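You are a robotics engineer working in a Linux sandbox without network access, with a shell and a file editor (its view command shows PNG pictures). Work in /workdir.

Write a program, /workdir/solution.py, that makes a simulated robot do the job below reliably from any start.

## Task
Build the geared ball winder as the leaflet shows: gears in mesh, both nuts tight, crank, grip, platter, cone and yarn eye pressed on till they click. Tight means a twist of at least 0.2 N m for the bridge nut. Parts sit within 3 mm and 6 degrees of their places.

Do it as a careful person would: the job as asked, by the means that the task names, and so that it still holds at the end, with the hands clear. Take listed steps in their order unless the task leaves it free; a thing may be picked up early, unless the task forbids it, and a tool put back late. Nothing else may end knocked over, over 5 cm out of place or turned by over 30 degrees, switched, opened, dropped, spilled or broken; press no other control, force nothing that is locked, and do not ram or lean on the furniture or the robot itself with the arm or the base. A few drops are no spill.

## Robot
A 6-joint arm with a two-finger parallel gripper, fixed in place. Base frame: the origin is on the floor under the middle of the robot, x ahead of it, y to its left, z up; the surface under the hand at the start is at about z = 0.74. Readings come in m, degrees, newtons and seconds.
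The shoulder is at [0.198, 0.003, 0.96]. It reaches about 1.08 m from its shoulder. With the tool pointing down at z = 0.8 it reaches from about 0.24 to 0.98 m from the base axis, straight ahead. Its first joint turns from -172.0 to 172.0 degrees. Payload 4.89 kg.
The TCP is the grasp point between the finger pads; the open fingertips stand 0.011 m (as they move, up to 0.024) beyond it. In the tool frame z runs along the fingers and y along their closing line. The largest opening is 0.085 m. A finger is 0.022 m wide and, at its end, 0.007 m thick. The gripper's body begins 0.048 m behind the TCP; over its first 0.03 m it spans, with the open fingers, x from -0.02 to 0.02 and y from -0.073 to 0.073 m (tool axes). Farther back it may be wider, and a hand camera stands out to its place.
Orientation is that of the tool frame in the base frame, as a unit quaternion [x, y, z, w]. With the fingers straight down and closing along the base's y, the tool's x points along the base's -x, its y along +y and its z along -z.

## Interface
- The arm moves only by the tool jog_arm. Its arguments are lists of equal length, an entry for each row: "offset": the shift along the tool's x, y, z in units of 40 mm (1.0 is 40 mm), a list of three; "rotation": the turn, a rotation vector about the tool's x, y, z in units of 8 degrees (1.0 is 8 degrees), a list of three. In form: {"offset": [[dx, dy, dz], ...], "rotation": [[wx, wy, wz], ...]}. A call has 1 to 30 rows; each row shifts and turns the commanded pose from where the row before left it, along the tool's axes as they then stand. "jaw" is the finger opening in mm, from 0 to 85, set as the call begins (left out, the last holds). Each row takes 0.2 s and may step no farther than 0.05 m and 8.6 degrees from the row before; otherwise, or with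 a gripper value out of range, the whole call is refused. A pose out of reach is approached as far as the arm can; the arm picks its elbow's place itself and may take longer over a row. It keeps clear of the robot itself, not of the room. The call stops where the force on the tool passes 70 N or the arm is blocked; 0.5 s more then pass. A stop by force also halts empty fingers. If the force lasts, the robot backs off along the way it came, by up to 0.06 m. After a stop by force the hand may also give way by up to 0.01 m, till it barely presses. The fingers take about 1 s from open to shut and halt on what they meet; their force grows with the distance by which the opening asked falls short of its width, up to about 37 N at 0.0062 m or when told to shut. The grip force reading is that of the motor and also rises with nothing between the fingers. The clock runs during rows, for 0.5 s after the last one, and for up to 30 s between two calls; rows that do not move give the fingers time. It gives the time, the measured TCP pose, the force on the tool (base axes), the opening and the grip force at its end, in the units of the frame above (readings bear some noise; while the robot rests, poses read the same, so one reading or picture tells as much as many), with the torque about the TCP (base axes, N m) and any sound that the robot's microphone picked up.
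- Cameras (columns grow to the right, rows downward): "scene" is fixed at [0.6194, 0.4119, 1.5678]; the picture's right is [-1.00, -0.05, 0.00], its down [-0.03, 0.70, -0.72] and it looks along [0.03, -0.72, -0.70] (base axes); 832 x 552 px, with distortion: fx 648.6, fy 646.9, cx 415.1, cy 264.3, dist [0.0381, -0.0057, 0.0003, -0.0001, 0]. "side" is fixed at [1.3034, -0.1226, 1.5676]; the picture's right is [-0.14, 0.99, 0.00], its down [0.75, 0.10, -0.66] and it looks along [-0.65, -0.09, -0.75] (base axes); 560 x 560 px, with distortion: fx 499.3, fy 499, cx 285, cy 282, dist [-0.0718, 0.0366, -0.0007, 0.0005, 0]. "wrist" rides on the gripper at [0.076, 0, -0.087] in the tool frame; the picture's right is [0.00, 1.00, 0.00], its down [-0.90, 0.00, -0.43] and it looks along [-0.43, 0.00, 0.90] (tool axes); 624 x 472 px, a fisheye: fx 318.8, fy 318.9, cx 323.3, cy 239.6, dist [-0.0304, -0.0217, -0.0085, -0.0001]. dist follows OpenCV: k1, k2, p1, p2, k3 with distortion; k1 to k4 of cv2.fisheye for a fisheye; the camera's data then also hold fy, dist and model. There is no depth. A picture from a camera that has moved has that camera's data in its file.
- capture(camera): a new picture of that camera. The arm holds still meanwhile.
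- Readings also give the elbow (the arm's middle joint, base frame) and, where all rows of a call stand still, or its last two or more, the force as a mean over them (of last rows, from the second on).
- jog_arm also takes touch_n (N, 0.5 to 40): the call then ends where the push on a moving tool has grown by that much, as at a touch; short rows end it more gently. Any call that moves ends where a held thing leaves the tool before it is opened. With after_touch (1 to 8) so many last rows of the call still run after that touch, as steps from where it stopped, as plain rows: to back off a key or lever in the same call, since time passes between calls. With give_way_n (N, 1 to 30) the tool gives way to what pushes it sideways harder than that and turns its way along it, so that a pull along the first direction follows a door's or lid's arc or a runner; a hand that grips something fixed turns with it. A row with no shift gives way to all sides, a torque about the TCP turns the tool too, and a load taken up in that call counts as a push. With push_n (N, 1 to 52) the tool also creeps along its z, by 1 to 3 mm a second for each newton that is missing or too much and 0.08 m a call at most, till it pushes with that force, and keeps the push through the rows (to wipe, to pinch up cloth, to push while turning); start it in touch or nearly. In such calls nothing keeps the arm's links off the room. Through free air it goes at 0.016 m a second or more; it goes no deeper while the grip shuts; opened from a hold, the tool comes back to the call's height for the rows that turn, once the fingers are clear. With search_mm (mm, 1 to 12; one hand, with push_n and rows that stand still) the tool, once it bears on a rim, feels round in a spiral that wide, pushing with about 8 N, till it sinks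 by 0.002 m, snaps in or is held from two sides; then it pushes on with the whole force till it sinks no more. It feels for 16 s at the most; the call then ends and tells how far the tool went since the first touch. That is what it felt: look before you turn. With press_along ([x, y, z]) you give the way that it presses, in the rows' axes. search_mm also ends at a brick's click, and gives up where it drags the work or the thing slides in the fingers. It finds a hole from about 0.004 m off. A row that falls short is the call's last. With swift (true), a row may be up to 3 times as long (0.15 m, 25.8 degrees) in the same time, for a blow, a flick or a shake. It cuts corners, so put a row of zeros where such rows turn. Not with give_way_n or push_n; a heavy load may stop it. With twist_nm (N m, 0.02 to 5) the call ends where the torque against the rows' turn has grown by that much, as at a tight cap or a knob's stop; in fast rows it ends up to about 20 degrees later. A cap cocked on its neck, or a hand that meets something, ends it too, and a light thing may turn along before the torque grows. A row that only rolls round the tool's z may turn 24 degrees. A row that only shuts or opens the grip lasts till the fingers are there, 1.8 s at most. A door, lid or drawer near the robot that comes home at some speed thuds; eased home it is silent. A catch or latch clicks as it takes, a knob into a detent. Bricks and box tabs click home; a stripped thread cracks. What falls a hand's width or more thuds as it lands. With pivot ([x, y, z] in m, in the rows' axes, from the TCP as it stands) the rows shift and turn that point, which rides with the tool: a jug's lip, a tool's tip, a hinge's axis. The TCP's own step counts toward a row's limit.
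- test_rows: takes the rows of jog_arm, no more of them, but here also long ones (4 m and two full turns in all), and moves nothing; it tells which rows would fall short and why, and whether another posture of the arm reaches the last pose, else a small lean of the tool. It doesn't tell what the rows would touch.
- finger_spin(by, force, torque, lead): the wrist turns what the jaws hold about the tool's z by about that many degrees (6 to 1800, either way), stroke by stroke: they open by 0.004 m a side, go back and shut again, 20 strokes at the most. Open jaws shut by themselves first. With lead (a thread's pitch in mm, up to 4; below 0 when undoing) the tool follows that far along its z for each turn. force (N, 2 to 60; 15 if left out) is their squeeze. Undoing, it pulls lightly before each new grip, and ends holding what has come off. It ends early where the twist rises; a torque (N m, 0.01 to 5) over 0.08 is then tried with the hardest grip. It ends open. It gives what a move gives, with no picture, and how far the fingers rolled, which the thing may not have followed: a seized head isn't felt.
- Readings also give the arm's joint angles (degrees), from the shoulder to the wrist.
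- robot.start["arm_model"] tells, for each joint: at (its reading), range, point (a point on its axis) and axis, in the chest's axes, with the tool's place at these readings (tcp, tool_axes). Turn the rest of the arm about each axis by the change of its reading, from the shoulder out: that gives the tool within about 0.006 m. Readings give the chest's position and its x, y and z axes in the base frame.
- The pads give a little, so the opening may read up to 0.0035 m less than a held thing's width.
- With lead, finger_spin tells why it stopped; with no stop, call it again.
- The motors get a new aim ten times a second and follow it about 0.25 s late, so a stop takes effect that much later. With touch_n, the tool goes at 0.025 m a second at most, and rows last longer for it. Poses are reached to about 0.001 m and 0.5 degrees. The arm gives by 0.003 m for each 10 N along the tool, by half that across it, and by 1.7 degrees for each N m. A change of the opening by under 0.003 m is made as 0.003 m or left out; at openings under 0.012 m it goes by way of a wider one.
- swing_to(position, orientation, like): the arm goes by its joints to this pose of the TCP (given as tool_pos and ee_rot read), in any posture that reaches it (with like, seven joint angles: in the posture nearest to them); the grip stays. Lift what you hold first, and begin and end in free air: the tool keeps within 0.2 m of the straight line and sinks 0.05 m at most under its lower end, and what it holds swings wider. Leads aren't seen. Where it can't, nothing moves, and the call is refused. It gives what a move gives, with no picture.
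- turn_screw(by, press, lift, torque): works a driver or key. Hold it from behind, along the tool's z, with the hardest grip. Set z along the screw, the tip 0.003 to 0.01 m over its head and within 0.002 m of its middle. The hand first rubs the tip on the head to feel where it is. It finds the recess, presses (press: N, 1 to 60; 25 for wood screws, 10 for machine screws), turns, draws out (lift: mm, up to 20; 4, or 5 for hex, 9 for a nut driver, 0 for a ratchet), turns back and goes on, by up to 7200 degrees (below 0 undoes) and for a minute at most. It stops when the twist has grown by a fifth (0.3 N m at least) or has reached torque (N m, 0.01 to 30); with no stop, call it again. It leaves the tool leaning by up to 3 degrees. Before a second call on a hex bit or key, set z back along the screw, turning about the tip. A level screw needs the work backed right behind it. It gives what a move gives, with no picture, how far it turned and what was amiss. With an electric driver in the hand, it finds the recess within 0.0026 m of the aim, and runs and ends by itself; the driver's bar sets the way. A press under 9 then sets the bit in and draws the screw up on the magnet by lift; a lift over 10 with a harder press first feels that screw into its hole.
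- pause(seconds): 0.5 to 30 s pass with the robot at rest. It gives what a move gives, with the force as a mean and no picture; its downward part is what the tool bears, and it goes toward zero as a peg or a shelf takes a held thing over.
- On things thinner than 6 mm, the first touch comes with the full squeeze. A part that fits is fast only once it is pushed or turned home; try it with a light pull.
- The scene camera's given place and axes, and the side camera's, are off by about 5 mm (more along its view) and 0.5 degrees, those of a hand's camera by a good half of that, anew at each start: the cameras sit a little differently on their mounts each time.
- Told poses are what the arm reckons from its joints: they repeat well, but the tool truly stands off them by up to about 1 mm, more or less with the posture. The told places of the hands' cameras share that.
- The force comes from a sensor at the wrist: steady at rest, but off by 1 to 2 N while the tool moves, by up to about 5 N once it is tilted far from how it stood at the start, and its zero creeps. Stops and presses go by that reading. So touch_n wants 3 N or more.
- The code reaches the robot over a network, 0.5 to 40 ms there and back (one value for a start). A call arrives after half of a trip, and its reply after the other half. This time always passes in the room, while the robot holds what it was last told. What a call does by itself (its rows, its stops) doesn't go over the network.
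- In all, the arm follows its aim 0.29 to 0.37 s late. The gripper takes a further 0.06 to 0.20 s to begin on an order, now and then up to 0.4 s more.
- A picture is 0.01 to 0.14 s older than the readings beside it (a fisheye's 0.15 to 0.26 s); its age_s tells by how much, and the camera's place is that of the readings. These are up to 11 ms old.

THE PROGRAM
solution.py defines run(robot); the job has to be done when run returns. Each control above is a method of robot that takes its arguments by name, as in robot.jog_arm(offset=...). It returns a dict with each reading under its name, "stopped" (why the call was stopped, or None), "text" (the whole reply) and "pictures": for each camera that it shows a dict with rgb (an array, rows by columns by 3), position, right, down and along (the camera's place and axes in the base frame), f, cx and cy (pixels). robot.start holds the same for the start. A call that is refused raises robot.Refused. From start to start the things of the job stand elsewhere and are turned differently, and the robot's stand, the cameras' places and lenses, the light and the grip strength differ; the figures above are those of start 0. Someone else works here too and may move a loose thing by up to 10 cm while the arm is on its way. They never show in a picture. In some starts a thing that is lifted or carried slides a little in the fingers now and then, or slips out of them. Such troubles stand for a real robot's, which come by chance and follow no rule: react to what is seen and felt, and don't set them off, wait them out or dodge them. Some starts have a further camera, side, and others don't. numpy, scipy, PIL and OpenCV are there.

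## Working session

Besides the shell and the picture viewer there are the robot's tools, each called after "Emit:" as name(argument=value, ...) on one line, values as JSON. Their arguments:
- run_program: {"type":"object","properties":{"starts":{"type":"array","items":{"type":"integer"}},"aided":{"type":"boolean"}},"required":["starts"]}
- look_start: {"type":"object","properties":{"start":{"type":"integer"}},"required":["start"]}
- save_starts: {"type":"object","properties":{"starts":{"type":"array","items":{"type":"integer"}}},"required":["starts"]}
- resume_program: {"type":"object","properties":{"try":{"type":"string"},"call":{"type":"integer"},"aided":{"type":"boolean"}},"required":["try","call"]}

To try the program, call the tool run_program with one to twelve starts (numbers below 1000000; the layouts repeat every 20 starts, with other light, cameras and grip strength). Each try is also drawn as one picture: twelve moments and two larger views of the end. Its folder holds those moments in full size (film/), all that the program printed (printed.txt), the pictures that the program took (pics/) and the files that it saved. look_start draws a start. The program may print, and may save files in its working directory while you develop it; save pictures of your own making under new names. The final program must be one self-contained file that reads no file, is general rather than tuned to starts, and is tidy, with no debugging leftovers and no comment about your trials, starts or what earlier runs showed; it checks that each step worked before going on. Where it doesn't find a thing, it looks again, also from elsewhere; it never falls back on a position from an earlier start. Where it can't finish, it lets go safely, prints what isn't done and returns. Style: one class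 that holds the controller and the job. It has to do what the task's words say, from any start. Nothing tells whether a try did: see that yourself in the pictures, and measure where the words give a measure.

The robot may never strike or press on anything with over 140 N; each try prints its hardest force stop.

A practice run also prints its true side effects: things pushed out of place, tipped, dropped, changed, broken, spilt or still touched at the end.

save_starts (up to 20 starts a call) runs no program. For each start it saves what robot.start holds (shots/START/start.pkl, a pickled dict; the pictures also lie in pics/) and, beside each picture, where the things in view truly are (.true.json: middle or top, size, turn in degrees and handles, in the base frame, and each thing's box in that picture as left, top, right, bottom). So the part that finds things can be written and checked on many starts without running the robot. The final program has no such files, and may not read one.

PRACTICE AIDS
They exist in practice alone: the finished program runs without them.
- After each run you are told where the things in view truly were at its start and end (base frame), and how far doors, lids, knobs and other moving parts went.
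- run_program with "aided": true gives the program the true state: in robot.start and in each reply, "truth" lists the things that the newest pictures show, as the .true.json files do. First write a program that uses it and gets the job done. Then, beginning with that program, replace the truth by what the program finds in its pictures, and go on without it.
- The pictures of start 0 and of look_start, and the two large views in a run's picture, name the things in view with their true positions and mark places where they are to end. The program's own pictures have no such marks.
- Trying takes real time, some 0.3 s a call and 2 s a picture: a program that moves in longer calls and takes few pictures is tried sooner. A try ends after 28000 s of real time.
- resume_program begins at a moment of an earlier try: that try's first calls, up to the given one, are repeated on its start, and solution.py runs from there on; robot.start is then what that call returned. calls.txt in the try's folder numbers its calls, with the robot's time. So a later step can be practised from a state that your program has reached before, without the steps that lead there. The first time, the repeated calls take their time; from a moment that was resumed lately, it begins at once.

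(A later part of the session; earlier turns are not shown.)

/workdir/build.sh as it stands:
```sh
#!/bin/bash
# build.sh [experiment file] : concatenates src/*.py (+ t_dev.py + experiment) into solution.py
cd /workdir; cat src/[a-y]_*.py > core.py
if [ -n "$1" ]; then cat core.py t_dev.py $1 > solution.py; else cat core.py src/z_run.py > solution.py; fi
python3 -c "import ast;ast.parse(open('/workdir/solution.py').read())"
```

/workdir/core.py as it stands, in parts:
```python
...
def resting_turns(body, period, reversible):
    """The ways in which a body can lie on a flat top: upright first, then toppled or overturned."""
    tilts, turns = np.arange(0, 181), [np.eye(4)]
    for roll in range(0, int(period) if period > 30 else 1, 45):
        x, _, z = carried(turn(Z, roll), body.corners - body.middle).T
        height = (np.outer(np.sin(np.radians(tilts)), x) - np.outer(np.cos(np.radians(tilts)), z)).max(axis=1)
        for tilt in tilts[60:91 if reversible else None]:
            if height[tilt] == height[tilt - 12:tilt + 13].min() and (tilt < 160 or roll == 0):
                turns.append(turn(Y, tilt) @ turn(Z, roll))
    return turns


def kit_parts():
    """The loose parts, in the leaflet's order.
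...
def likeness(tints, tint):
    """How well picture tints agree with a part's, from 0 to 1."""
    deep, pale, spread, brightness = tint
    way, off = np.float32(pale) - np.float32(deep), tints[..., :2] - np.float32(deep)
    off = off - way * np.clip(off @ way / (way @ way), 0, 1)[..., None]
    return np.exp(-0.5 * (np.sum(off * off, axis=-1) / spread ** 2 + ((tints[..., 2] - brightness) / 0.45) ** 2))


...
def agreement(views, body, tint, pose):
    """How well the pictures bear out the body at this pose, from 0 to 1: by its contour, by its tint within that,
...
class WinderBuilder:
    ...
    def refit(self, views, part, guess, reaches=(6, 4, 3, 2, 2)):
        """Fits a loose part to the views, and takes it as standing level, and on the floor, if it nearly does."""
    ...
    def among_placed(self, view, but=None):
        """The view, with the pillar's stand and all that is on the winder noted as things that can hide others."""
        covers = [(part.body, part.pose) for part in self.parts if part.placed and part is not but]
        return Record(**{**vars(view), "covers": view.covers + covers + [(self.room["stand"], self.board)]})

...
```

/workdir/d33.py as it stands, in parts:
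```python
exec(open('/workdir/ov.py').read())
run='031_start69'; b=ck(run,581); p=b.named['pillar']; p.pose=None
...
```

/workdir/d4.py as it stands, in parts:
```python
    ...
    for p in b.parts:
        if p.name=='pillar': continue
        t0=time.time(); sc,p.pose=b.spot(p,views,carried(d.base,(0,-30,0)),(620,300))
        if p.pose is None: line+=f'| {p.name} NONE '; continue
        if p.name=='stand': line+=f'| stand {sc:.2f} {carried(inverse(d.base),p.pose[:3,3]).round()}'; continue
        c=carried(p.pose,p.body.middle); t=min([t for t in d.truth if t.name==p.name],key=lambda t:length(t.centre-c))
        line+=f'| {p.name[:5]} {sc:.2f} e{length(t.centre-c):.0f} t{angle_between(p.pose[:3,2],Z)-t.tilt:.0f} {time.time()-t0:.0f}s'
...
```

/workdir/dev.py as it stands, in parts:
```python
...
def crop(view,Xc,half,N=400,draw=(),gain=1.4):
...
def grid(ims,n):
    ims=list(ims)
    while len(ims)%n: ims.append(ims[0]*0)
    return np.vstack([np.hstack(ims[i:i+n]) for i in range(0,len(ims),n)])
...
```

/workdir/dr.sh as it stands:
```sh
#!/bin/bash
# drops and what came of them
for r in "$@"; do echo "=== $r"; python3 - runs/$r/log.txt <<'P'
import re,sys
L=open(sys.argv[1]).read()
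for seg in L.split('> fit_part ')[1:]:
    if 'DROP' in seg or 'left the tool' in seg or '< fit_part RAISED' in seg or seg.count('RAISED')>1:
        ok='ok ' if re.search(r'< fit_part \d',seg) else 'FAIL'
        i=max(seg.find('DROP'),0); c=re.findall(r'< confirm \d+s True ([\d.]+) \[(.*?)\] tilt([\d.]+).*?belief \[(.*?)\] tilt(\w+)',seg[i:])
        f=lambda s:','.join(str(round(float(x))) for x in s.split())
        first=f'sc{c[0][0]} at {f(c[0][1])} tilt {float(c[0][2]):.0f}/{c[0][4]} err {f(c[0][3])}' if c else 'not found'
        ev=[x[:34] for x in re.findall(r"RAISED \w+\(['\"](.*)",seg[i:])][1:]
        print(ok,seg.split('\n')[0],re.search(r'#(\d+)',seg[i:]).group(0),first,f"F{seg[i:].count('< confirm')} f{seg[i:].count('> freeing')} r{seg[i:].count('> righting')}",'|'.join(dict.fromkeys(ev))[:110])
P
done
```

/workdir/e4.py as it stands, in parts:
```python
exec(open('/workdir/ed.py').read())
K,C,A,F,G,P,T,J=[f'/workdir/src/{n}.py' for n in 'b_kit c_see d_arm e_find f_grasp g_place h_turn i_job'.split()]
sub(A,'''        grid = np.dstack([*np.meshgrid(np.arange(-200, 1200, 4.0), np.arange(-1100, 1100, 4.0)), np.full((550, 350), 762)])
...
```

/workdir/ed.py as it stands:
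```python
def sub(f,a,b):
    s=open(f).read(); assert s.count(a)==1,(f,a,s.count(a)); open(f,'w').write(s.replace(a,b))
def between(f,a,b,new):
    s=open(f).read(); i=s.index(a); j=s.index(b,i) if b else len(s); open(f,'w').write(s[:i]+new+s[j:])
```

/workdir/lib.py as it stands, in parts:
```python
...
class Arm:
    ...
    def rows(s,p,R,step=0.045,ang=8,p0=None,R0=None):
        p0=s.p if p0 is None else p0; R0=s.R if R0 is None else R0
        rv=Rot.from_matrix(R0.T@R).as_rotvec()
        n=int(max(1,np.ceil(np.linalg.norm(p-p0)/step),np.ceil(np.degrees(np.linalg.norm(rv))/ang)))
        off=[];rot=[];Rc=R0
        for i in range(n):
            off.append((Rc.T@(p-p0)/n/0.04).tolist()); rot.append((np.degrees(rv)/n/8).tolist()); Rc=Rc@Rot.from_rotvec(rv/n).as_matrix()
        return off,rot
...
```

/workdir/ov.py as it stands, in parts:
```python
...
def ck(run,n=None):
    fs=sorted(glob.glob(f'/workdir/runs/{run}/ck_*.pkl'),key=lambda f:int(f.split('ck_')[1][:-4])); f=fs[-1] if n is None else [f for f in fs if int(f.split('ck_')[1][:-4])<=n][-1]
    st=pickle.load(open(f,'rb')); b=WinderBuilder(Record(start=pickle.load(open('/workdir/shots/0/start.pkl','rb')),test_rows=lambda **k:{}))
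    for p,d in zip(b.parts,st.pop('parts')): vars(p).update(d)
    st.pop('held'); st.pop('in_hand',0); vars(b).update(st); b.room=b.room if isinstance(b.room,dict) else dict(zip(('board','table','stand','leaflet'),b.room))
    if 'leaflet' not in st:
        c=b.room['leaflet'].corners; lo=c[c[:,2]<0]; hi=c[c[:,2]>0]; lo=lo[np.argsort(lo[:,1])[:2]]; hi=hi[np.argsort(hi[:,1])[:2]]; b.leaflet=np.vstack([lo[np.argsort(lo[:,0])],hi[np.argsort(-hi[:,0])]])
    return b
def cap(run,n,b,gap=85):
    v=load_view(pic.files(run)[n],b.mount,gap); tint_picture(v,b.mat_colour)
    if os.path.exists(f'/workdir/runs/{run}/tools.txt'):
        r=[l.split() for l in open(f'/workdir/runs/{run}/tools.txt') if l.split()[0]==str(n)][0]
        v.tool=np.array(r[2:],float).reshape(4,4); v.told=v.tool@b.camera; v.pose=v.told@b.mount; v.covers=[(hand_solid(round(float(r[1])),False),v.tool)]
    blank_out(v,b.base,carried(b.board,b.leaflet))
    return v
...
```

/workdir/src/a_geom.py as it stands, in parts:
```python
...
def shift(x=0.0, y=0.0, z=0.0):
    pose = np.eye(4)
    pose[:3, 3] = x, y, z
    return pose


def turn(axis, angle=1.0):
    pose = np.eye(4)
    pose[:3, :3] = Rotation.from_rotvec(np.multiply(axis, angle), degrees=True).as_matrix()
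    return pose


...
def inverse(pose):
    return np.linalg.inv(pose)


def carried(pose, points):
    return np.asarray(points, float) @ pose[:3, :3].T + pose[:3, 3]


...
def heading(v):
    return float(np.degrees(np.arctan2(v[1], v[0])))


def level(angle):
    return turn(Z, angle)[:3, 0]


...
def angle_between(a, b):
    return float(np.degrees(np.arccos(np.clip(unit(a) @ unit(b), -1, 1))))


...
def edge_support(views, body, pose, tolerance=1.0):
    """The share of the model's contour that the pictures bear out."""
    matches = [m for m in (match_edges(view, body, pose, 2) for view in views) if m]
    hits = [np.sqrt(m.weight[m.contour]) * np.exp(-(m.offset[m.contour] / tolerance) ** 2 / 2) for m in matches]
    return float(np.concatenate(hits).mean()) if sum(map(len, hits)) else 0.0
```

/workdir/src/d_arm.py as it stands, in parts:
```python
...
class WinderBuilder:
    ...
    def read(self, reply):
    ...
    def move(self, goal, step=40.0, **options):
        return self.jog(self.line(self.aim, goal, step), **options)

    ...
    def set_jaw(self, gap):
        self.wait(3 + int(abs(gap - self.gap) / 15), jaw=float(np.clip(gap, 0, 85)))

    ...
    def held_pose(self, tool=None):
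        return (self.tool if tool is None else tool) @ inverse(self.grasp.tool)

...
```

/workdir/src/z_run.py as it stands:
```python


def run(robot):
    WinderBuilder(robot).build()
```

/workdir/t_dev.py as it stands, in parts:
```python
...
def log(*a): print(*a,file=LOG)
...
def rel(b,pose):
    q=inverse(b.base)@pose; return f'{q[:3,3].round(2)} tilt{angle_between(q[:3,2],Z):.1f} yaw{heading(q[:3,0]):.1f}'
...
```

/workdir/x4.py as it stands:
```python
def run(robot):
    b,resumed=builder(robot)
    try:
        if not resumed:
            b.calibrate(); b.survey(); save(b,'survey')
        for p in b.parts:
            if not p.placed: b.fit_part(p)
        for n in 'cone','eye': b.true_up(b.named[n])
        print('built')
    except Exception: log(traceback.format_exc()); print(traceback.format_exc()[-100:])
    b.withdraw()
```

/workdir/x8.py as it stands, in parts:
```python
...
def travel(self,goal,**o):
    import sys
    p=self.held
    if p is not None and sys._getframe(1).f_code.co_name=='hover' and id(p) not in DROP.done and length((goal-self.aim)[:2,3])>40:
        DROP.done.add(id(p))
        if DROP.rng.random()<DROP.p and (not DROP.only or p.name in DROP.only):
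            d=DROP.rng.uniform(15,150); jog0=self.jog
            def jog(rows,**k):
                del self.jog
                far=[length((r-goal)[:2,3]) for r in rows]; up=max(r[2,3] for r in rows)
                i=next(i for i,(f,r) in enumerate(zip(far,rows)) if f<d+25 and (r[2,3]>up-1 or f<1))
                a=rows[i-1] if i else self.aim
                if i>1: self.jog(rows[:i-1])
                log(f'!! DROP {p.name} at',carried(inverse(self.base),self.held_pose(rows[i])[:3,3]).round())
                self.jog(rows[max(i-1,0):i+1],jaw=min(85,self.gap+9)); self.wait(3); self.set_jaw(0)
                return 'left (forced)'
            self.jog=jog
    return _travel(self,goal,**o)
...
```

```bash
cd /workdir && for r in runs/032_*; do ./dr.sh $(basename $r); done | sed 's/not found//' | cut -c1-170; awk '/DROP eye/,0' runs/032_start4/log.txt | grep -e '^<' -e capture | cut -c1-150 | head -60 | tr '\n' ' ' | sed 's/ capture  / /g; s/ </\n</g'
```

```text
=== 032_start1
ok  cone #399  F3 f1 r3 
ok  grip #552  F2 f0 r1 
ok  pillar #646  F1 f0 r0 
ok  eye #765  F4 f2 r3 
=== 032_start13
ok  cone #393  F3 f0 r1 the cone is not where it was') ['0
ok  pillar #593  F1 f0 r0 
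ok  eye #683  F1 f0 r0 
=== 032_start15
ok  grip #448  F2 f0 r1 
ok  eye #606  F5 f3 r7 
=== 032_start19
ok  large gear #84  F1 f0 r0 
ok  cone #412  F2 f0 r1 
ok  grip #577  F1 f0 r0 
ok  pillar #636  F1 f0 r0 
ok  eye #724  F2 f0 r1 
=== 032_start2
ok  cone #468  F2 f0 r1 
ok  grip #607  F1 f0 r0 
ok  pillar #666  F1 f0 r0 
ok  eye #810  F5 f2 r5 
=== 032_start3
ok  cone #491  F2 f0 r1 
ok  grip #802  F1 f0 r0 
ok  pillar #861  F1 f0 r0 
ok  eye #953  F2 f0 r1 
=== 032_start4
ok  cone #380  F2 f0 r1 
ok  grip #520  F2 f0 r1 
ok  pillar #613  F1 f0 r0 
FAIL eye #703  F3 f0 r0 the eye was not found') []
=== 032_start6
ok  crank #305  F4 f0 r3 
ok  cone #514  F2 f0 r1 
ok  grip #594  F3 f0 r1 
ok  pillar #706  F1 f0 r0 
ok  eye #796  F2 f0 r1 
=== 032_start8
ok  large gear #79  F1 f0 r0 
ok  spacer #188  F1 f0 r0 
ok  cone #450  F3 f0 r1 the cone is not where it was') ['0
ok  grip #612  F3 f1 r3 
ok  eye #787  F2 f0 r1 
=== 032_start9
ok  cone #408  F2 f0 r1 
ok  pillar #578  F1 f0 r0 
ok  eye #668  F2 f0 r1 
< hover RAISED RuntimeError('the arm was stopped on its way (left (forced))') []
< recover 1s     #713  #717 capture
< spot 28s 0.47 [178.08 -52.88  -1.08] tilt0.0 yaw22.1 
< confirm 37s False 0.47 [178.08 -52.88  -1.08] tilt0.0 yaw22.1     #721  #725  #729 capture
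< spot 16s 0.35 0.00 0.00 [174.51 -57.18 -14.77] tilt20.6 yaw138.4    #733  #737 capture
< spot 8s 0.26 [180.63 -48.94 -22.9 ] tilt5.8 yaw152.3 
< confirm 14s False 0.27 [175.14 -58.91 -17.23] tilt25.2 yaw147.4     #741  #745  #749  #753  #757  #761  #765  #769  #773  #777  #781  #785 capture
< spot 7s 0.24 [180.41 -58.88 -21.05] tilt0.0 yaw-152.7    #789  #793  #797  #801  #805  #809  #813  #844  #848  #852  #856  #860  #864  #868  #872  #876  #880  #884  #888  #892  #896  #900  #904  #908  #912  #916  #920 capture
< spot 7s 0.29 [179.89 -45.44 -21.05] tilt0.0 yaw173.3    #924  #928 capture
< spot 3s 0.27 [174.31 -50.9  -20.37] tilt4.3 yaw-95.2 
< confirm 8s False 0.28 [183.31 -45.08 -23.31] tilt7.8 yaw167.3  
< locate RAISED LookupError('the eye was not found') [] 
```

```bash
cd /workdir && cat > d34.py <<'E'
exec(open('/workdir/ov.py').read())
run='032_start4'; b=ck(run,713); p=b.named['eye']; c=np.array([445,-335,765.]); print(carried(inverse(b.base),c))
ims=[]
vs=[b.among_placed(cap(run,n,b)) for n in (713,717,733,737,924,928)]
for a in range(0,180,15):
    f=b.refit(vs[2:4],p,shift(445,-335,748)@turn(Z,a)); print(a,rel(b,f) if 0 else (carried(inverse(b.base),f[:3,3]).round(),round(heading(f[:3,0])),round(agreement(vs[2:4],p.body,p.tint,f),2),round(edge_support(vs[2:4],p.body,f),2)))
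for v in vs:
    t=Record(**{**vars(v),'rgb':np.dstack([likeness(v.tints,p.tint)*255]*3)})
    ims+=[crop(v,c,40,300,[]),crop(t,c,40,300,[])]
cv2.imwrite('v/a.png',grid(ims,6))
E
OMP_NUM_THREADS=1 python3 d34.py
```

```text
[178.14 -52.7   -3.63]
0 (array([180., -51., -17.]), -6, np.float64(0.22), 0.22)
15 (array([179., -51., -16.]), 16, np.float64(0.26), 0.26)
30 (array([178., -53., -15.]), 39, np.float64(0.27), 0.27)
45 (array([178., -53., -15.]), 46, np.float64(0.28), 0.28)
60 (array([178., -52., -15.]), 55, np.float64(0.28), 0.28)
75 (array([178., -51., -16.]), 69, np.float64(0.26), 0.26)
90 (array([178., -50., -16.]), 90, np.float64(0.22), 0.22)
105 (array([178., -53., -15.]), 103, np.float64(0.25), 0.25)
120 (array([177., -53., -16.]), 131, np.float64(0.26), 0.26)
135 (array([178., -53., -15.]), 136, np.float64(0.29), 0.29)
150 (array([179., -52., -15.]), 142, np.float64(0.29), 0.29)
165 (array([180., -51., -17.]), 164, np.float64(0.25), 0.25)
```

View /workdir/v/a.png

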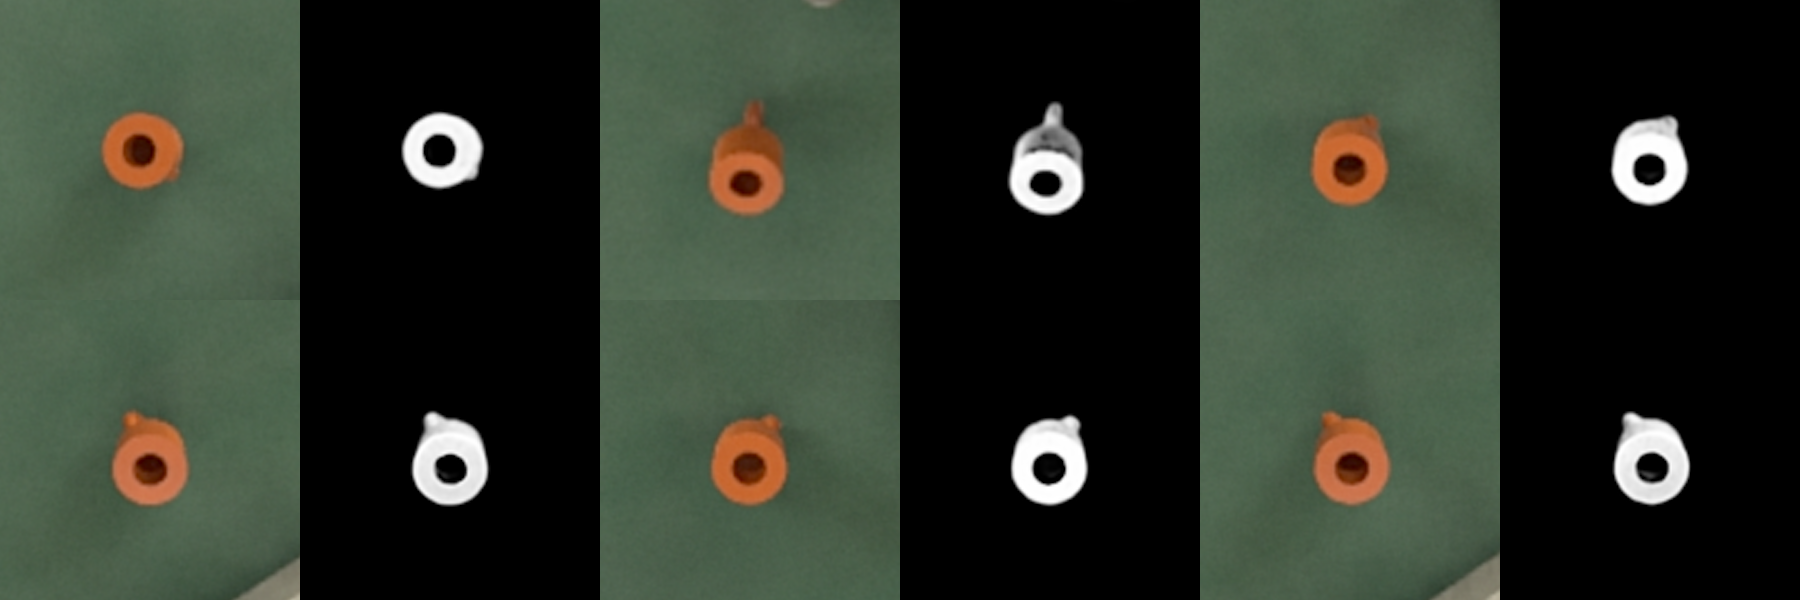

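```bash
cd /workdir && cat > e5.py <<'E'
exec(open('/workdir/ed.py').read())
K,C,A,F,G,P,T,J=[f'/workdir/src/{n}.py' for n in 'b_kit c_see d_arm e_find f_grasp g_place h_turn i_job'.split()]
sub(C,'''        for tilt in tilts[60:91 if reversible else None]:
            if height[tilt] == height[tilt - 12:tilt + 13].min() and (tilt < 160 or roll == 0):
                turns.append(turn(Y, tilt) @ turn(Z, roll))
    return turns
''','''        for tilt in tilts[60:91 if reversible else 180]:
            if height[tilt] == height[tilt - 12:tilt + 13].min() and (tilt < 160 or roll == 0):
                turns.append(turn(Y, tilt) @ turn(Z, roll))
    return turns if reversible else turns + [turn(Y, 180)]
''')
E
python3 - <<'E'
exec(open('/workdir/dev.py').read())
for p in kit_parts(): print(p.name,[round(angle_between(r[:3,2],Z)) for r in p.rests])
E
python3 e5.py; ./build.sh x4.py; python3 - <<'E'
exec(open('/workdir/dev.py').read())
for p in kit_parts(): print(p.name,[round(angle_between(r[:3,2],Z)) for r in p.rests])
E
grep '== check' runs/032_start4/log.txt | tail -2
```

```text
large gear [0, 149, 180]
small gear [0, 121, 180]
middle gear [0, 90]
spacer [0, 90]
spacer [0, 90]
bridge [0, 90]
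nut [0, 90, 180]
nut [0, 90, 180]
platter [0, 180]
crank [0, 180, 107, 136, 136, 107]
cone [0, 86, 169, 88, 95, 102, 105, 102, 95, 88]
grip [0, 83, 180]
pillar [0, 90]
eye [0, 88, 98, 111, 98]
large gear [0, 149, 180]
small gear [0, 121, 180]
middle gear [0, 90]
spacer [0, 90]
spacer [0, 90]
bridge [0, 90]
nut [0, 90, 180]
nut [0, 90, 180]
platter [0, 180]
crank [0, 107, 136, 136, 107, 180]
cone [0, 86, 169, 88, 95, 102, 105, 102, 95, 88, 180]
grip [0, 83, 180]
pillar [0, 90, 180]
eye [0, 88, 98, 111, 98, 180]
== checkpoint 590 grip
== checkpoint 646 pillar
```

```bash
cd /workdir && echo "032_start4 646 709" > resume.txt; python3 - <<'E'
s=open('/workdir/x8.py').read()
s=s.replace("""                log(f'!! DROP""","""                if p.name=='pillar':
                    self.jog(rows[max(i-1,0):i+1]); q=shift(z=30)@self.aim; ax=level(DROP.rng.uniform(0,360)); c=shift(*q[:3,3])
                    self.move(q); self.move(c@turn(ax,DROP.rng.uniform(12,25))@inverse(c)@q); log('!! DROP pillar at',carried(inverse(self.base),self.held_pose()[:3,3]).round())
                    self.set_jaw(30); self.set_jaw(0); self.move(q); return 'left (forced)'
                log(f'!! DROP""")
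open('/workdir/x8.py','w').write(s)
E
```

```text
(no output)
```

Emit:
resume_program(try="032_start4", call=709)

```text
start 4: the program ran to its end; ended at 1655 s after 120 calls; force stops 0; side effects: none; picture: runs/033_start4/film.png
truly, at the start (base frame, m): large gear middle [0.81, -0.13, 0.766], turned -135.0 degrees; middle gear middle [0.678, -0.024, 0.754], turned 81.0 degrees; small gear middle [0.73, 0.033, 0.766], turned 54.0 degrees; gear bridge middle [0.887, -0.003, 0.76], turned -135.0 degrees; bridge spacer middle [0.652, -0.353, 0.755], turned -117.0 degrees; bridge spacer middle [0.583, -0.114, 0.755], turned 50.0 degrees; guide pillar middle [0.371, -0.576, 0.792], turned -135.0 degrees; bridge nut middle [0.723, -0.279, 0.756], turned 24.0 degrees; bridge nut middle [0.459, -0.191, 0.756], turned 105.0 degrees; winder crank middle [0.326, -0.338, 0.761], turned 60.0 degrees; crank grip middle [0.321, -0.458, 0.76], turned -110.0 degrees; cone platter middle [0.463, -0.432, 0.758], turned 16.0 degrees; winding cone middle [0.263, -0.409, 0.77], turned 56.0 degrees; yarn eye middle [0.402, -0.346, 0.756], turned -179.0 degrees; cream napkin middle [0.343, -0.755, 0.762], its own corners [[0.451, -0.764, 0.741], [0.337, -0.822, 0.741], [0.273, -0.848, 0.741], [0.36, -0.696, 0.785]], 24% lying open
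truly, at the end (base frame, m): large gear middle [0.651, -0.205, 0.789], turned -148.0 degrees; middle gear middle [0.601, -0.254, 0.777], turned 101.0 degrees; small gear middle [0.571, -0.284, 0.789], turned 15.0 degrees; gear bridge middle [0.601, -0.253, 0.787], turned -135.0 degrees; bridge spacer middle [0.563, -0.214, 0.776], turned -103.0 degrees; bridge spacer middle [0.641, -0.294, 0.776], turned 36.0 degrees; guide pillar middle [0.497, -0.281, 0.795], turned -105.0 degrees; bridge nut middle [0.562, -0.214, 0.799], turned -20.0 degrees; bridge nut middle [0.641, -0.293, 0.799], turned 75.0 degrees; winder crank middle [0.668, -0.188, 0.81], turned -135.0 degrees; crank grip middle [0.688, -0.168, 0.827], turned 154.0 degrees; cone platter middle [0.571, -0.284, 0.808], turned 31.0 degrees; winding cone middle [0.569, -0.286, 0.846], turned -135.0 degrees; yarn eye middle [0.497, -0.281, 0.845], turned -135.0 degrees; ball winder base middle [0.608, -0.247, 0.777], turned -135.0 degrees; ball winder kit board middle [0.577, -0.215, 0.753], turned -135.0 degrees
built
```

```bash
cd /workdir && sed -i "s/if DROP.rng.random()<DROP.p and/if (DROP.rng.random()<DROP.p or p.name=='pillar') and/" x8.py && printf '0.3 12\n\n' > drop.txt && ./build.sh x8.py
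```

```text
(no output)
```

Emit:
run_program(starts=[0,5,7,10,11,12,14,16])

```text
start 0: the program ran to its end; ended at 2537 s after 1410 calls; force stops 0; side effects: none; picture: runs/034_start0/film.png
truly, at the start (base frame, m): large gear middle [0.892, -0.159, 0.766], turned -42.0 degrees; middle gear middle [0.781, -0.138, 0.754], turned -135.0 degrees; small gear middle [0.841, -0.012, 0.766], turned -158.0 degrees; gear bridge middle [0.958, -0.074, 0.76], turned -135.0 degrees; bridge spacer middle [0.718, -0.12, 0.755], turned 67.0 degrees; bridge spacer middle [0.622, -0.213, 0.755], turned 172.0 degrees; guide pillar middle [0.442, -0.647, 0.792], turned -135.0 degrees; bridge nut middle [0.535, -0.23, 0.756], turned 94.0 degrees; bridge nut middle [0.809, -0.212, 0.756], turned 43.0 degrees; winder crank middle [0.397, -0.616, 0.761], turned 25.0 degrees; crank grip middle [0.45, -0.523, 0.76], turned 41.0 degrees; cone platter middle [0.537, -0.596, 0.758], turned 121.0 degrees; winding cone middle [0.242, -0.705, 0.759], turned 40.0 degrees; yarn eye middle [0.409, -0.403, 0.756], turned -113.0 degrees; cream napkin middle [0.414, -0.826, 0.762], its own corners [[0.521, -0.834, 0.741], [0.408, -0.893, 0.741], [0.343, -0.919, 0.741], [0.431, -0.766, 0.785]], 24% lying open
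truly, at the end (base frame, m): large gear middle [0.721, -0.276, 0.789], turned -47.0 degrees; middle gear middle [0.672, -0.325, 0.777], turned -149.0 degrees; small gear middle [0.642, -0.355, 0.789], turned 164.0 degrees; gear bridge middle [0.673, -0.325, 0.787], turned -136.0 degrees; bridge spacer middle [0.712, -0.365, 0.776], turned 89.0 degrees; bridge spacer middle [0.632, -0.285, 0.776], turned -144.0 degrees; guide pillar middle [0.568, -0.353, 0.795], turned -103.0 degrees; bridge nut middle [0.633, -0.285, 0.799], turned -106.0 degrees; bridge nut middle [0.712, -0.365, 0.799], turned 73.0 degrees; winder crank middle [0.738, -0.259, 0.81], turned -135.0 degrees; crank grip middle [0.758, -0.239, 0.827], turned 126.0 degrees; cone platter middle [0.642, -0.355, 0.808], turned 146.0 degrees; winding cone middle [0.64, -0.357, 0.846], turned -134.0 degrees; yarn eye middle [0.568, -0.353, 0.845], turned 45.0 degrees; ball winder base middle [0.679, -0.318, 0.777], turned -135.0 degrees; ball winder kit board middle [0.647, -0.286, 0.753], turned -135.0 degrees
built

start 5: the program ran to its end; ended at 2017 s after 1152 calls; force stops 0; side effects: none; picture: runs/034_start5/film.png
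truly, at the start (base frame, m): large gear middle [0.81, -0.131, 0.766], turned -135.0 degrees; middle gear middle [0.693, -0.047, 0.754], turned 145.0 degrees; small gear middle [0.644, 0.042, 0.766], turned 37.0 degrees; gear bridge middle [0.887, -0.004, 0.76], turned -135.0 degrees; bridge spacer middle [0.722, -0.114, 0.755], turned 152.0 degrees; bridge spacer middle [0.638, -0.075, 0.755], turned 53.0 degrees; guide pillar middle [0.371, -0.576, 0.792], turned -135.0 degrees; bridge nut middle [0.622, -0.029, 0.756], turned 164.0 degrees; bridge nut middle [0.489, -0.204, 0.756], turned 158.0 degrees; winder crank middle [0.323, -0.501, 0.761], turned -79.0 degrees; crank grip middle [0.535, -0.524, 0.754], turned 4.0 degrees; cone platter middle [0.346, -0.305, 0.758], turned -50.0 degrees; winding cone middle [0.47, -0.46, 0.769], turned -46.0 degrees; yarn eye middle [0.249, -0.445, 0.756], turned -71.0 degrees; ball winder kit board middle [0.576, -0.216, 0.753], turned -135.0 degrees; ball winder base middle [0.608, -0.247, 0.777], turned -135.0 degrees
truly, at the end (base frame, m): large gear middle [0.651, -0.205, 0.789], turned -148.0 degrees; middle gear middle [0.601, -0.254, 0.777], turned 169.0 degrees; small gear middle [0.572, -0.285, 0.789], turned 13.0 degrees; gear bridge middle [0.602, -0.255, 0.787], turned -135.0 degrees; bridge spacer middle [0.562, -0.215, 0.776], turned 151.0 degrees; bridge spacer middle [0.642, -0.294, 0.776], turned -5.0 degrees; guide pillar middle [0.497, -0.283, 0.795], turned 54.0 degrees; bridge nut middle [0.641, -0.294, 0.799], turned 136.0 degrees; bridge nut middle [0.562, -0.215, 0.799], turned 136.0 degrees; winder crank middle [0.668, -0.189, 0.81], turned -136.0 degrees; crank grip middle [0.688, -0.169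, 0.827], turned 90.0 degrees; cone platter middle [0.572, -0.285, 0.808], turned -36.0 degrees; winding cone middle [0.57, -0.287, 0.846], turned -136.0 degrees; yarn eye middle [0.497, -0.283, 0.845], turned 46.0 degrees; ball winder base middle [0.608, -0.248, 0.777], turned -135.0 degrees; ball winder kit board middle [0.576, -0.216, 0.753], turned -135.0 degrees
built

start 7: the program ran to its end; ended at 1718 s after 918 calls; force stops 0; side effects: none; picture: runs/034_start7/film.png
truly, at the start (base frame, m): large gear middle [0.739, -0.201, 0.766], turned -135.0 degrees; middle gear middle [0.658, -0.143, 0.754], turned 149.0 degrees; small gear middle [0.631, -0.04, 0.766], turned -158.0 degrees; gear bridge middle [0.817, -0.074, 0.76], turned -135.0 degrees; bridge spacer middle [0.373, -0.246, 0.755], turned -125.0 degrees; bridge spacer middle [0.481, -0.191, 0.755], turned -135.0 degrees; guide pillar middle [0.301, -0.647, 0.792], turned -135.0 degrees; bridge nut middle [0.441, -0.212, 0.756], turned 71.0 degrees; bridge nut middle [0.521, -0.114, 0.756], turned 49.0 degrees; winder crank middle [0.344, -0.472, 0.761], turned -120.0 degrees; crank grip middle [0.251, -0.354, 0.76], turned 130.0 degrees; cone platter middle [0.39, -0.6, 0.758], turned 70.0 degrees; winding cone middle [0.291, -0.536, 0.77], turned 135.0 degrees; yarn eye middle [0.25, -0.628, 0.756], turned 106.0 degrees; cream napkin middle [0.273, -0.826, 0.762], its own corners [[0.38, -0.834, 0.741], [0.266, -0.893, 0.741], [0.202, -0.919, 0.741], [0.29, -0.766, 0.785]], 24% lying open; ball winder base middle [0.538, -0.318, 0.777], turned -135.0 degrees
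truly, at the end (base frame, m): large gear middle [0.58, -0.276, 0.789], turned -136.0 degrees; middle gear middle [0.53, -0.325, 0.777], turned 146.0 degrees; small gear middle [0.501, -0.355, 0.789], turned 165.0 degrees; gear bridge middle [0.531, -0.326, 0.787], turned -135.0 degrees; bridge spacer middle [0.492, -0.286, 0.776], turned -126.0 degrees; bridge spacer middle [0.57, -0.365, 0.776], turned -131.0 degrees; guide pillar middle [0.427, -0.353, 0.795], turned -71.0 degrees; bridge nut middle [0.57, -0.365, 0.799], turned 16.0 degrees; bridge nut middle [0.491, -0.285, 0.799], turned -16.0 degrees; winder crank middle [0.596, -0.259, 0.81], turned -136.0 degrees; crank grip middle [0.617, -0.239, 0.827], turned 139.0 degrees; cone platter middle [0.501, -0.355, 0.808], turned 100.0 degrees; winding cone middle [0.499, -0.357, 0.846], turned -136.0 degrees; yarn eye middle [0.427, -0.353, 0.845], turned 46.0 degrees; ball winder base middle [0.538, -0.318, 0.777], turned -135.0 degrees; ball winder kit board middle [0.506, -0.286, 0.753], turned -135.0 degrees
built

start 10: the program ran to its end; ended at 1442 s after 798 calls; force stops 0; side effects: none; picture: runs/034_start10/film.png
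truly, at the start (base frame, m): large gear middle [0.774, -0.237, 0.766], turned -135.0 degrees; middle gear middle [0.675, -0.173, 0.754], turned -135.0 degrees; small gear middle [0.702, -0.037, 0.766], turned -57.0 degrees; gear bridge middle [0.852, -0.109, 0.76], turned -135.0 degrees; bridge spacer middle [0.43, -0.297, 0.755], turned 74.0 degrees; bridge spacer middle [0.484, -0.273, 0.755], turned -80.0 degrees; guide pillar middle [0.336, -0.682, 0.792], turned -135.0 degrees; bridge nut middle [0.448, -0.24, 0.756], turned -17.0 degrees; bridge nut middle [0.542, -0.234, 0.756], turned 89.0 degrees; winder crank middle [0.243, -0.663, 0.759], turned -179.0 degrees; crank grip middle [0.332, -0.548, 0.76], turned -73.0 degrees; cone platter middle [0.429, -0.644, 0.758], turned 86.0 degrees; winding cone middle [0.388, -0.809, 0.759], turned 114.0 degrees; yarn eye middle [0.24, -0.548, 0.756], turned 148.0 degrees; ball winder kit board middle [0.541, -0.322, 0.753], turned -135.0 degrees; ball winder base middle [0.573, -0.353, 0.777], turned -135.0 degrees
truly, at the end (base frame, m): large gear middle [0.616, -0.311, 0.789], turned -136.0 degrees; middle gear middle [0.566, -0.36, 0.777], turned -32.0 degrees; small gear middle [0.536, -0.39, 0.789], turned -106.0 degrees; gear bridge middle [0.566, -0.36, 0.787], turned -135.0 degrees; bridge spacer middle [0.527, -0.321, 0.776], turned -84.0 degrees; bridge spacer middle [0.605, -0.4, 0.776], turned -67.0 degrees; guide pillar middle [0.336, -0.682, 0.792], turned -135.0 degrees; bridge nut middle [0.526, -0.321, 0.799], turned -80.0 degrees; bridge nut middle [0.606, -0.4, 0.799], turned 42.0 degrees; winder crank middle [0.5, -0.428, 0.805], turned -162.0 degrees; crank grip middle [0.332, -0.548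, 0.76], turned -73.0 degrees; cone platter middle [0.536, -0.39, 0.808], turned 123.0 degrees; winding cone middle [0.388, -0.809, 0.759], turned 114.0 degrees; yarn eye middle [0.24, -0.549, 0.756], turned 148.0 degrees; cream napkin middle [0.308, -0.862, 0.761], its own corners [[0.416, -0.873, 0.741], [0.302, -0.928, 0.741], [0.237, -0.954, 0.741], [0.325, -0.802, 0.785]], 24% lying open; ball winder leaflet middle [0.74, -0.521, 0.873], turned -135.0 degrees
locate
    raise LookupError(f"the {part.name} was not found")
LookupError: the crank was not found

start 11: the program ran to its end; ended at 1511 s after 762 calls; force stops 0; side effects: none; picture: runs/034_start11/film.png
truly, at the start (base frame, m): large gear middle [0.739, -0.272, 0.766], turned -135.0 degrees; middle gear middle [0.64, -0.209, 0.754], turned -135.0 degrees; small gear middle [0.69, -0.154, 0.766], turned -108.0 degrees; gear bridge middle [0.817, -0.145, 0.76], turned -135.0 degrees; bridge spacer middle [0.436, -0.294, 0.755], turned 58.0 degrees; bridge spacer middle [0.569, -0.182, 0.755], turned -64.0 degrees; guide pillar middle [0.301, -0.718, 0.792], turned -135.0 degrees; bridge nut middle [0.392, -0.344, 0.756], turned -1.0 degrees; bridge nut middle [0.352, -0.39, 0.756], turned -7.0 degrees; winder crank middle [0.161, -0.62, 0.761], turned 24.0 degrees; crank grip middle [0.256, -0.635, 0.76], turned -161.0 degrees; cone platter middle [0.203, -0.507, 0.758], turned 46.0 degrees; winding cone middle [0.367, -0.556, 0.769], turned -19.0 degrees; yarn eye middle [0.32, -0.771, 0.756], turned 120.0 degrees
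truly, at the end (base frame, m): large gear middle [0.58, -0.347, 0.789], turned -147.0 degrees; middle gear middle [0.53, -0.396, 0.777], turned -146.0 degrees; small gear middle [0.5, -0.426, 0.789], turned -136.0 degrees; gear bridge middle [0.531, -0.396, 0.787], turned -135.0 degrees; bridge spacer middle [0.492, -0.357, 0.776], turned 56.0 degrees; bridge spacer middle [0.57, -0.435, 0.776], turned -96.0 degrees; guide pillar middle [0.426, -0.424, 0.795], turned -126.0 degrees; bridge nut middle [0.57, -0.435, 0.799], turned -80.0 degrees; bridge nut middle [0.491, -0.356, 0.799], turned -48.0 degrees; winder crank middle [0.596, -0.331, 0.81], turned -136.0 degrees; crank grip middle [0.617, -0.311, 0.827], turned 50.0 degrees; cone platter middle [0.5, -0.426, 0.808], turned 63.0 degrees; winding cone middle [0.498, -0.428, 0.846], turned -135.0 degrees; yarn eye middle [0.426, -0.424, 0.845], turned 45.0 degrees; ball winder base middle [0.538, -0.389, 0.777], turned -135.0 degrees; ball winder kit board middle [0.506, -0.357, 0.753], turned -135.0 degrees
built

start 12: the program ran to its end; ended at 2338 s after 1306 calls; force stops 0; side effects: none; picture: runs/034_start12/film.png
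truly, at the start (base frame, m): large gear middle [0.88, -0.201, 0.766], turned -135.0 degrees; middle gear middle [0.72, -0.083, 0.754], turned 18.0 degrees; small gear middle [0.817, -0.077, 0.766], turned -29.0 degrees; gear bridge middle [0.958, -0.074, 0.76], turned -135.0 degrees; bridge spacer middle [0.577, -0.182, 0.755], turned -17.0 degrees; bridge spacer middle [0.841, -0.3, 0.755], turned 145.0 degrees; guide pillar middle [0.442, -0.647, 0.792], turned -135.0 degrees; bridge nut middle [0.645, -0.203, 0.756], turned -78.0 degrees; bridge nut middle [0.525, -0.278, 0.756], turned 122.0 degrees; winder crank middle [0.473, -0.432, 0.761], turned -135.0 degrees; crank grip middle [0.358, -0.532, 0.76], turned -124.0 degrees; cone platter middle [0.516, -0.571, 0.758], turned -87.0 degrees; winding cone middle [0.408, -0.415, 0.769], turned 24.0 degrees; yarn eye middle [0.438, -0.506, 0.756], turned 84.0 degrees
truly, at the end (base frame, m): large gear middle [0.721, -0.276, 0.789], turned -148.0 degrees; middle gear middle [0.672, -0.325, 0.777], turned 79.0 degrees; small gear middle [0.642, -0.355, 0.789], turned -45.0 degrees; gear bridge middle [0.672, -0.326, 0.787], turned -135.0 degrees; bridge spacer middle [0.633, -0.286, 0.776], turned 32.0 degrees; bridge spacer middle [0.712, -0.365, 0.776], turned 107.0 degrees; guide pillar middle [0.532, -0.328, 0.766], turned -121.0 degrees; bridge nut middle [0.633, -0.285, 0.799], turned 137.0 degrees; bridge nut middle [0.712, -0.365, 0.799], turned 134.0 degrees; winder crank middle [0.738, -0.259, 0.81], turned -134.0 degrees; crank grip middle [0.757, -0.239, 0.827], turned -172.0 degrees; cone platter middle [0.642, -0.355, 0.808], turned -64.0 degrees; winding cone middle [0.64, -0.357, 0.846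], turned -136.0 degrees; yarn eye middle [0.438, -0.506, 0.756], turned 84.0 degrees; cream napkin middle [0.414, -0.826, 0.762], its own corners [[0.521, -0.834, 0.741], [0.408, -0.893, 0.741], [0.343, -0.919, 0.741], [0.431, -0.766, 0.785]], 24% lying open
ocate
    raise LookupError(f"the {part.name} was not found")
LookupError: the pillar was not found

The hand is not clear yet: the arm does not reach there.
The hand is not clear yet: the arm does not reach there.
The hand is not clear yet: the arm does not reach there.

start 14: the program ran to its end; ended at 1504 s after 764 calls; force stops 0; side effects: none; picture: runs/034_start14/film.png
truly, at the start (base frame, m): large gear middle [0.896, -0.183, 0.766], turned 43.0 degrees; middle gear middle [0.766, -0.102, 0.754], turned -16.0 degrees; small gear middle [0.832, -0.002, 0.766], turned 77.0 degrees; gear bridge middle [0.958, -0.074, 0.76], turned -135.0 degrees; bridge spacer middle [0.734, -0.16, 0.755], turned 95.0 degrees; bridge spacer middle [0.655, -0.147, 0.755], turned 1.0 degrees; guide pillar middle [0.442, -0.647, 0.792], turned -135.0 degrees; bridge nut middle [0.591, -0.225, 0.756], turned 151.0 degrees; bridge nut middle [0.758, -0.384, 0.756], turned 119.0 degrees; winder crank middle [0.347, -0.397, 0.761], turned 161.0 degrees; crank grip middle [0.431, -0.458, 0.76], turned -122.0 degrees; cone platter middle [0.354, -0.585, 0.758], turned -24.0 degrees; winding cone middle [0.477, -0.705, 0.767], turned -175.0 degrees; yarn eye middle [0.468, -0.407, 0.756], turned 179.0 degrees; ball winder kit board middle [0.647, -0.286, 0.753], turned -135.0 degrees; ball winder base middle [0.679, -0.318, 0.777], turned -135.0 degrees
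truly, at the end (base frame, m): large gear middle [0.722, -0.275, 0.789], turned 33.0 degrees; middle gear middle [0.673, -0.325, 0.777], turned 11.0 degrees; gear bridge middle [0.673, -0.325, 0.787], turned -135.0 degrees; bridge spacer middle [0.713, -0.365, 0.776], turned 82.0 degrees; bridge spacer middle [0.633, -0.285, 0.776], turned -8.0 degrees; guide pillar middle [0.568, -0.353, 0.795], turned -85.0 degrees; bridge nut middle [0.712, -0.364, 0.799], turned 132.0 degrees; bridge nut middle [0.633, -0.285, 0.799], turned 101.0 degrees; winder crank middle [0.738, -0.259, 0.81], turned -135.0 degrees; crank grip middle [0.758, -0.238, 0.827], turned 163.0 degrees; cone platter middle [0.642, -0.355, 0.808], turned 7.0 degrees; winding cone middle [0.64, -0.357, 0.846], turned -134.0 degrees; yarn eye middle [0.568, -0.353, 0.845], turned 46.0 degrees; ball winder base middle [0.679, -0.318, 0.777], turned -135.0 degrees; ball winder kit board middle [0.647, -0.286, 0.753], turned -135.0 degrees; ball winder leaflet middle [0.845, -0.492, 0.873], turned -135.0 degrees
built

start 16: the program ran to its end; ended at 1745 s after 919 calls; force stops 0; side effects: none; picture: runs/034_start16/film.png
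truly, at the start (base frame, m): large gear middle [0.845, -0.166, 0.766], turned -135.0 degrees; middle gear middle [0.746, -0.102, 0.754], turned -135.0 degrees; small gear middle [0.806, -0.069, 0.766], turned 137.0 degrees; gear bridge middle [0.923, -0.039, 0.76], turned -135.0 degrees; bridge spacer middle [0.791, -0.283, 0.755], turned 129.0 degrees; bridge spacer middle [0.426, -0.261, 0.755], turned 114.0 degrees; guide pillar middle [0.407, -0.611, 0.792], turned -135.0 degrees; bridge nut middle [0.603, -0.116, 0.756], turned -57.0 degrees; bridge nut middle [0.655, -0.09, 0.756], turned -101.0 degrees; winder crank middle [0.328, -0.402, 0.761], turned -132.0 degrees; crank grip middle [0.274, -0.489, 0.76], turned -97.0 degrees; cone platter middle [0.391, -0.487, 0.758], turned 125.0 degrees; winding cone middle [0.34, -0.603, 0.767], turned 113.0 degrees; yarn eye middle [0.403, -0.366, 0.756], turned -160.0 degrees; ball winder kit board middle [0.612, -0.251, 0.753], turned -135.0 degrees; ball winder base middle [0.644, -0.283, 0.777], turned -135.0 degrees
truly, at the end (base frame, m): large gear middle [0.686, -0.241, 0.789], turned -146.0 degrees; middle gear middle [0.637, -0.29, 0.777], turned -101.0 degrees; small gear middle [0.607, -0.32, 0.789], turned 136.0 degrees; gear bridge middle [0.637, -0.289, 0.787], turned -135.0 degrees; bridge spacer middle [0.677, -0.329, 0.776], turned 110.0 degrees; bridge spacer middle [0.598, -0.25, 0.776], turned 116.0 degrees; guide pillar middle [0.533, -0.318, 0.795], turned -136.0 degrees; bridge nut middle [0.597, -0.25, 0.799], turned 74.0 degrees; bridge nut middle [0.677, -0.329, 0.799], turned -130.0 degrees; winder crank middle [0.703, -0.224, 0.81], turned -135.0 degrees; crank grip middle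 [0.723, -0.204, 0.827], turned -178.0 degrees; cone platter middle [0.607, -0.32, 0.808], turned 142.0 degrees; winding cone middle [0.605, -0.322, 0.846], turned -135.0 degrees; yarn eye middle [0.533, -0.318, 0.845], turned 46.0 degrees; ball winder base middle [0.644, -0.283, 0.777], turned -135.0 degrees; ball winder kit board middle [0.612, -0.251, 0.753], turned -135.0 degrees
built
```

```bash
cd /workdir; for r in runs/034_*; do ./dr.sh $(basename $r); done | sed 's/not found//' | cut -c1-170; cat > ev2.sh <<'E'
#!/bin/bash
# results and captures after the drop of a part: ev2.sh RUN part [n]
awk "/DROP $2/{f=1} f&&/^< fit_part/{print;exit} f" runs/$1/log.txt | grep -e '^<' -e capture -e '!!' | grep -v -e '< align' -e '< recover' -e '< let_go' -e '< take' -e '< locate [0-9]' | cut -c1-${W:-140} | tr '\n' ' ' | sed 's/ capture//g; s/ </\n</g; s/  */ /g' | cut -c1-190| head -${3:-30}
E
chmod +x ev2.sh; ./ev2.sh 034_start10 crank; ./ev2.sh 034_start12 pillar 40
```

```text
=== 034_start0
ok  middle gear #140  F1 f0 r0 
ok  spacer #189  F3 f1 r2 
ok  spacer #312  F1 f0 r0 
ok  bridge #361  F1 f0 r0 
ok  nut #418  F17 f5 r10 
ok  nut #838  F3 f0 r2 
ok  platter #958  F1 f0 r0 
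ok  pillar #1222  F2 f0 r2 the pillar is not where it was') [|the pillar did not go onto its pla
=== 034_start10
ok  large gear #97  F1 f0 r0 
ok  middle gear #168  F1 f0 r0 
ok  spacer #215  F1 f0 r0 
ok  spacer #271  F2 f0 r1 
ok  bridge #357  F1 f0 r0 
ok  nut #406  F1 f0 r0 
ok  platter #481  F1 f0 r0 
FAIL crank #542  F6 f0 r0 the crank was not found') []
=== 034_start11
ok  middle gear #140  F1 f0 r0 
ok  spacer #189  F1 f0 r0 
ok  nut #287  F1 f0 r0 
ok  crank #399  F1 f0 r0 
ok  pillar #609  F3 f2 r3 the pillar is not where it was') [
=== 034_start12
ok  middle gear #140  F1 f0 r0 
ok  spacer #190  F1 f0 r0 
ok  spacer #237  F3 f2 r0 
ok  bridge #318  F1 f0 r0 
ok  nut #372  F1 f0 r0 
ok  nut #423  F13 f6 r2 
ok  platter #768  F1 f0 r0 
FAIL pillar #1034  F6 f1 r3 the pillar is not where it was') [|the pillar was not found') []
=== 034_start14
ok  small gear #119  F2 f0 r0 
ok  pillar #579  F2 f0 r1 the pillar met nothing at its plac
=== 034_start16
ok  small gear #118  F1 f0 r0 
ok  spacer #186  F1 f0 r0 
ok  nut #314  F3 f0 r2 
ok  crank #460  F1 f0 r0 
ok  pillar #702  F1 f0 r0 
ok  eye #792  F3 f0 r2 
=== 034_start5
ok  spacer #162  F3 f0 r1 
ok  crank #388  F9 f1 r1 
ok  pillar #929  F4 f0 r1 the pillar met nothing at its plac
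=== 034_start7
ok  small gear #119  F2 f0 r0 
ok  middle gear #188  F1 f0 r0 
ok  spacer #235  F1 f0 r0 
ok  crank #409  F1 f0 r0 
ok  pillar #616  F2 f0 r1 the pillar met nothing at its plac
ok  eye #805  F3 f0 r2 the eye is not where it was') ['0.
!! DROP crank at [ 87. -10. 64.]
< hover RAISED RuntimeError('the arm was stopped on its way (left (forced))') [] #550 #554
< spot 99s 0.26 0.24 0.21 0.00 [ 37.89 -61.13 68.04] tilt103.6 yaw-167.5 
< confirm 104s False 0.26 [ 37.89 -61.13 68.04] tilt103.6 yaw-167.5 #558 #562 #566
< spot 130s 0.29 0.24 0.22 0.18 [90.85 -6.62 53.82] tilt90.6 yaw-28.6 #570 #574
< spot 113s 0.42 0.35 0.06 0.00 [76.03 12.92 24.7 ] tilt175.5 yaw-30.5 
< confirm 122s False 0.35 [74.37 14.02 9.52] tilt0.0 yaw-30.5 #578 #582 #586 #590 #594 #598 #602 #606 #610 #614 #618 #622
< spot 11s 0.45 0.38 0.33 0.25 [215.17 160.33 23.39] tilt107.5 yaw147.6 #626 #630
< spot 5s 0.16 0.08 0.00 [305.05 285.05 16.3 ] tilt102.2 yaw61.1 
< confirm 20s False 0.16 [305.05 285.05 16.3 ] tilt102.2 yaw61.1 #634 #638
< spot 15s 0.27 0.26 0.25 0.15 [ 96.23 -401.64 -29.03] tilt0.0 yaw119.2 
< confirm 27s False 0.27 [ 96.23 -401.64 -29.03] tilt0.0 yaw119.2 #642 #646
< spot 16s 0.30 0.23 0.01 0.00 [ -18.16 -401.22 -24.11] tilt4.7 yaw127.7 
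< confirm 31s False 0.30 [ -18.16 -401.22 -24.11] tilt4.7 yaw127.7 #650 #654 #658 #662 #666 #670 #674 #723 #727 #731 #735 #739 #743 #747 #751 #755 #759 #763 #767 #771 #775 #779 #783 #787 #79
< spot 14s 0.39 0.21 0.20 0.15 [ 61.63 337.19 -2.04] tilt141.2 yaw147.6 
< confirm 0s False 0.00 [ 61.63 337.19 -2.04] tilt141.2 yaw147.6 
< locate RAISED LookupError('the crank was not found') [] 
!! DROP pillar at [237. -24. 68.]
< hover RAISED RuntimeError('the arm was stopped on its way (left (forced))') [] #1042 #1046
< spot 27s 0.61 0.61 0.61 0.61 [231.88 -16.43 -11.65] tilt92.5 yaw-87.8 
< confirm 33s True 0.61 [231.88 -16.43 -11.65] tilt92.5 yaw-87.8 
< righting 9s 28 leans 35 58 cost 10.4 [200.26 -59.88 -20.96] tilt0.0 yaw105.1 #1055
< close_on 8s sup 0.56 #1061
< check_hand 2s in_hand [37.8 0.49 49.88] axis[-0.84 -0.01 -0.54] x-178.9 sup 0.46 n85 #1069
< check_hand 2s in_hand [38.08 -0.27 50.25] axis[-0.84 0.01 -0.55] x-179.6 sup 0.62 n85 #1075
< check_hand 2s in_hand [37.63 -0.23 50.85] axis[-0.83 0.01 -0.56] x-179.5 sup 0.60 n85 
< hover 16s 
< insert 56s over 8.9 [104.82 -59.2 -7.08] tilt0.2 yaw104.8 #1093
< check_seat 2s doubt True off [-0.2 -0.1 -0.6] turned 0.3 [102.82 -54.07 -16.59] tilt0.3 yaw104.8 sup 0.25 0.21 0.22 0.22 0.24 #1098 #1102
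< spot 7s 0.55 0.54 0.24 0.22 [30.09 50.46 0.99] tilt9.5 yaw136.1 
< confirm 16s True 0.55 [30.09 50.46 0.99] tilt9.5 yaw136.1 
< top_grasp 0s 28 #1107
< close_on RAISED RuntimeError('the pillar is not where it was') ['0.29'] #1114 #1118
< spot 9s 0.78 0.27 0.25 0.20 [-12.44 -74.24 7.08] tilt90.8 yaw-87.9 
< confirm 15s True 0.78 [-12.44 -74.24 7.08] tilt90.8 yaw-87.9 
< righting 5s None 
< freeing 10s None 
< righting 4s None 
< shove 1s False #1123 #1127
< spot 14s 0.27 0.13 0.11 0.11 [117.69 46.43 6. ] tilt90.0 yaw105.4 
< confirm 20s False 0.27 [117.69 46.43 6. ] tilt90.0 yaw105.4 #1131 #1135 #1139
< spot 5s 0.24 0.17 0.16 0.14 [ -7.39 -65.04 1.37] tilt76.2 yaw93.1 #1143 #1147 #1151 #1155 #1159 #1163 #1167 #1171 #1175 #1179 #1183 #1187
< spot 5s 0.11 0.09 0.08 0.07 [ 73.1 -80.86 -20.4 ] tilt6.3 yaw134.5 #1191 #1195 #1199 #1203 #1207 #1211 #1215 #1219 #1223 #1227 #1231 #1235 #1239 #1243 #1247 #1251 #1255 #1259 #1263 #1267 #
< spot 7s 0.28 0.28 0.22 0.21 [725.56 230.06 -29.06] tilt0.0 yaw134.9 
< confirm 1s False 0.00 [725.56 230.06 -29.06] tilt0.0 yaw134.9 #1295 #1299
< spot 14s 0.36 0.32 0.30 0.27 [555.57 134.94 55.99] tilt177.5 yaw-45.1 
< confirm 24s False 0.36 [555.57 134.94 55.99] tilt177.5 yaw-45.1 
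< locate RAISED LookupError('the pillar was not found') [] 
```

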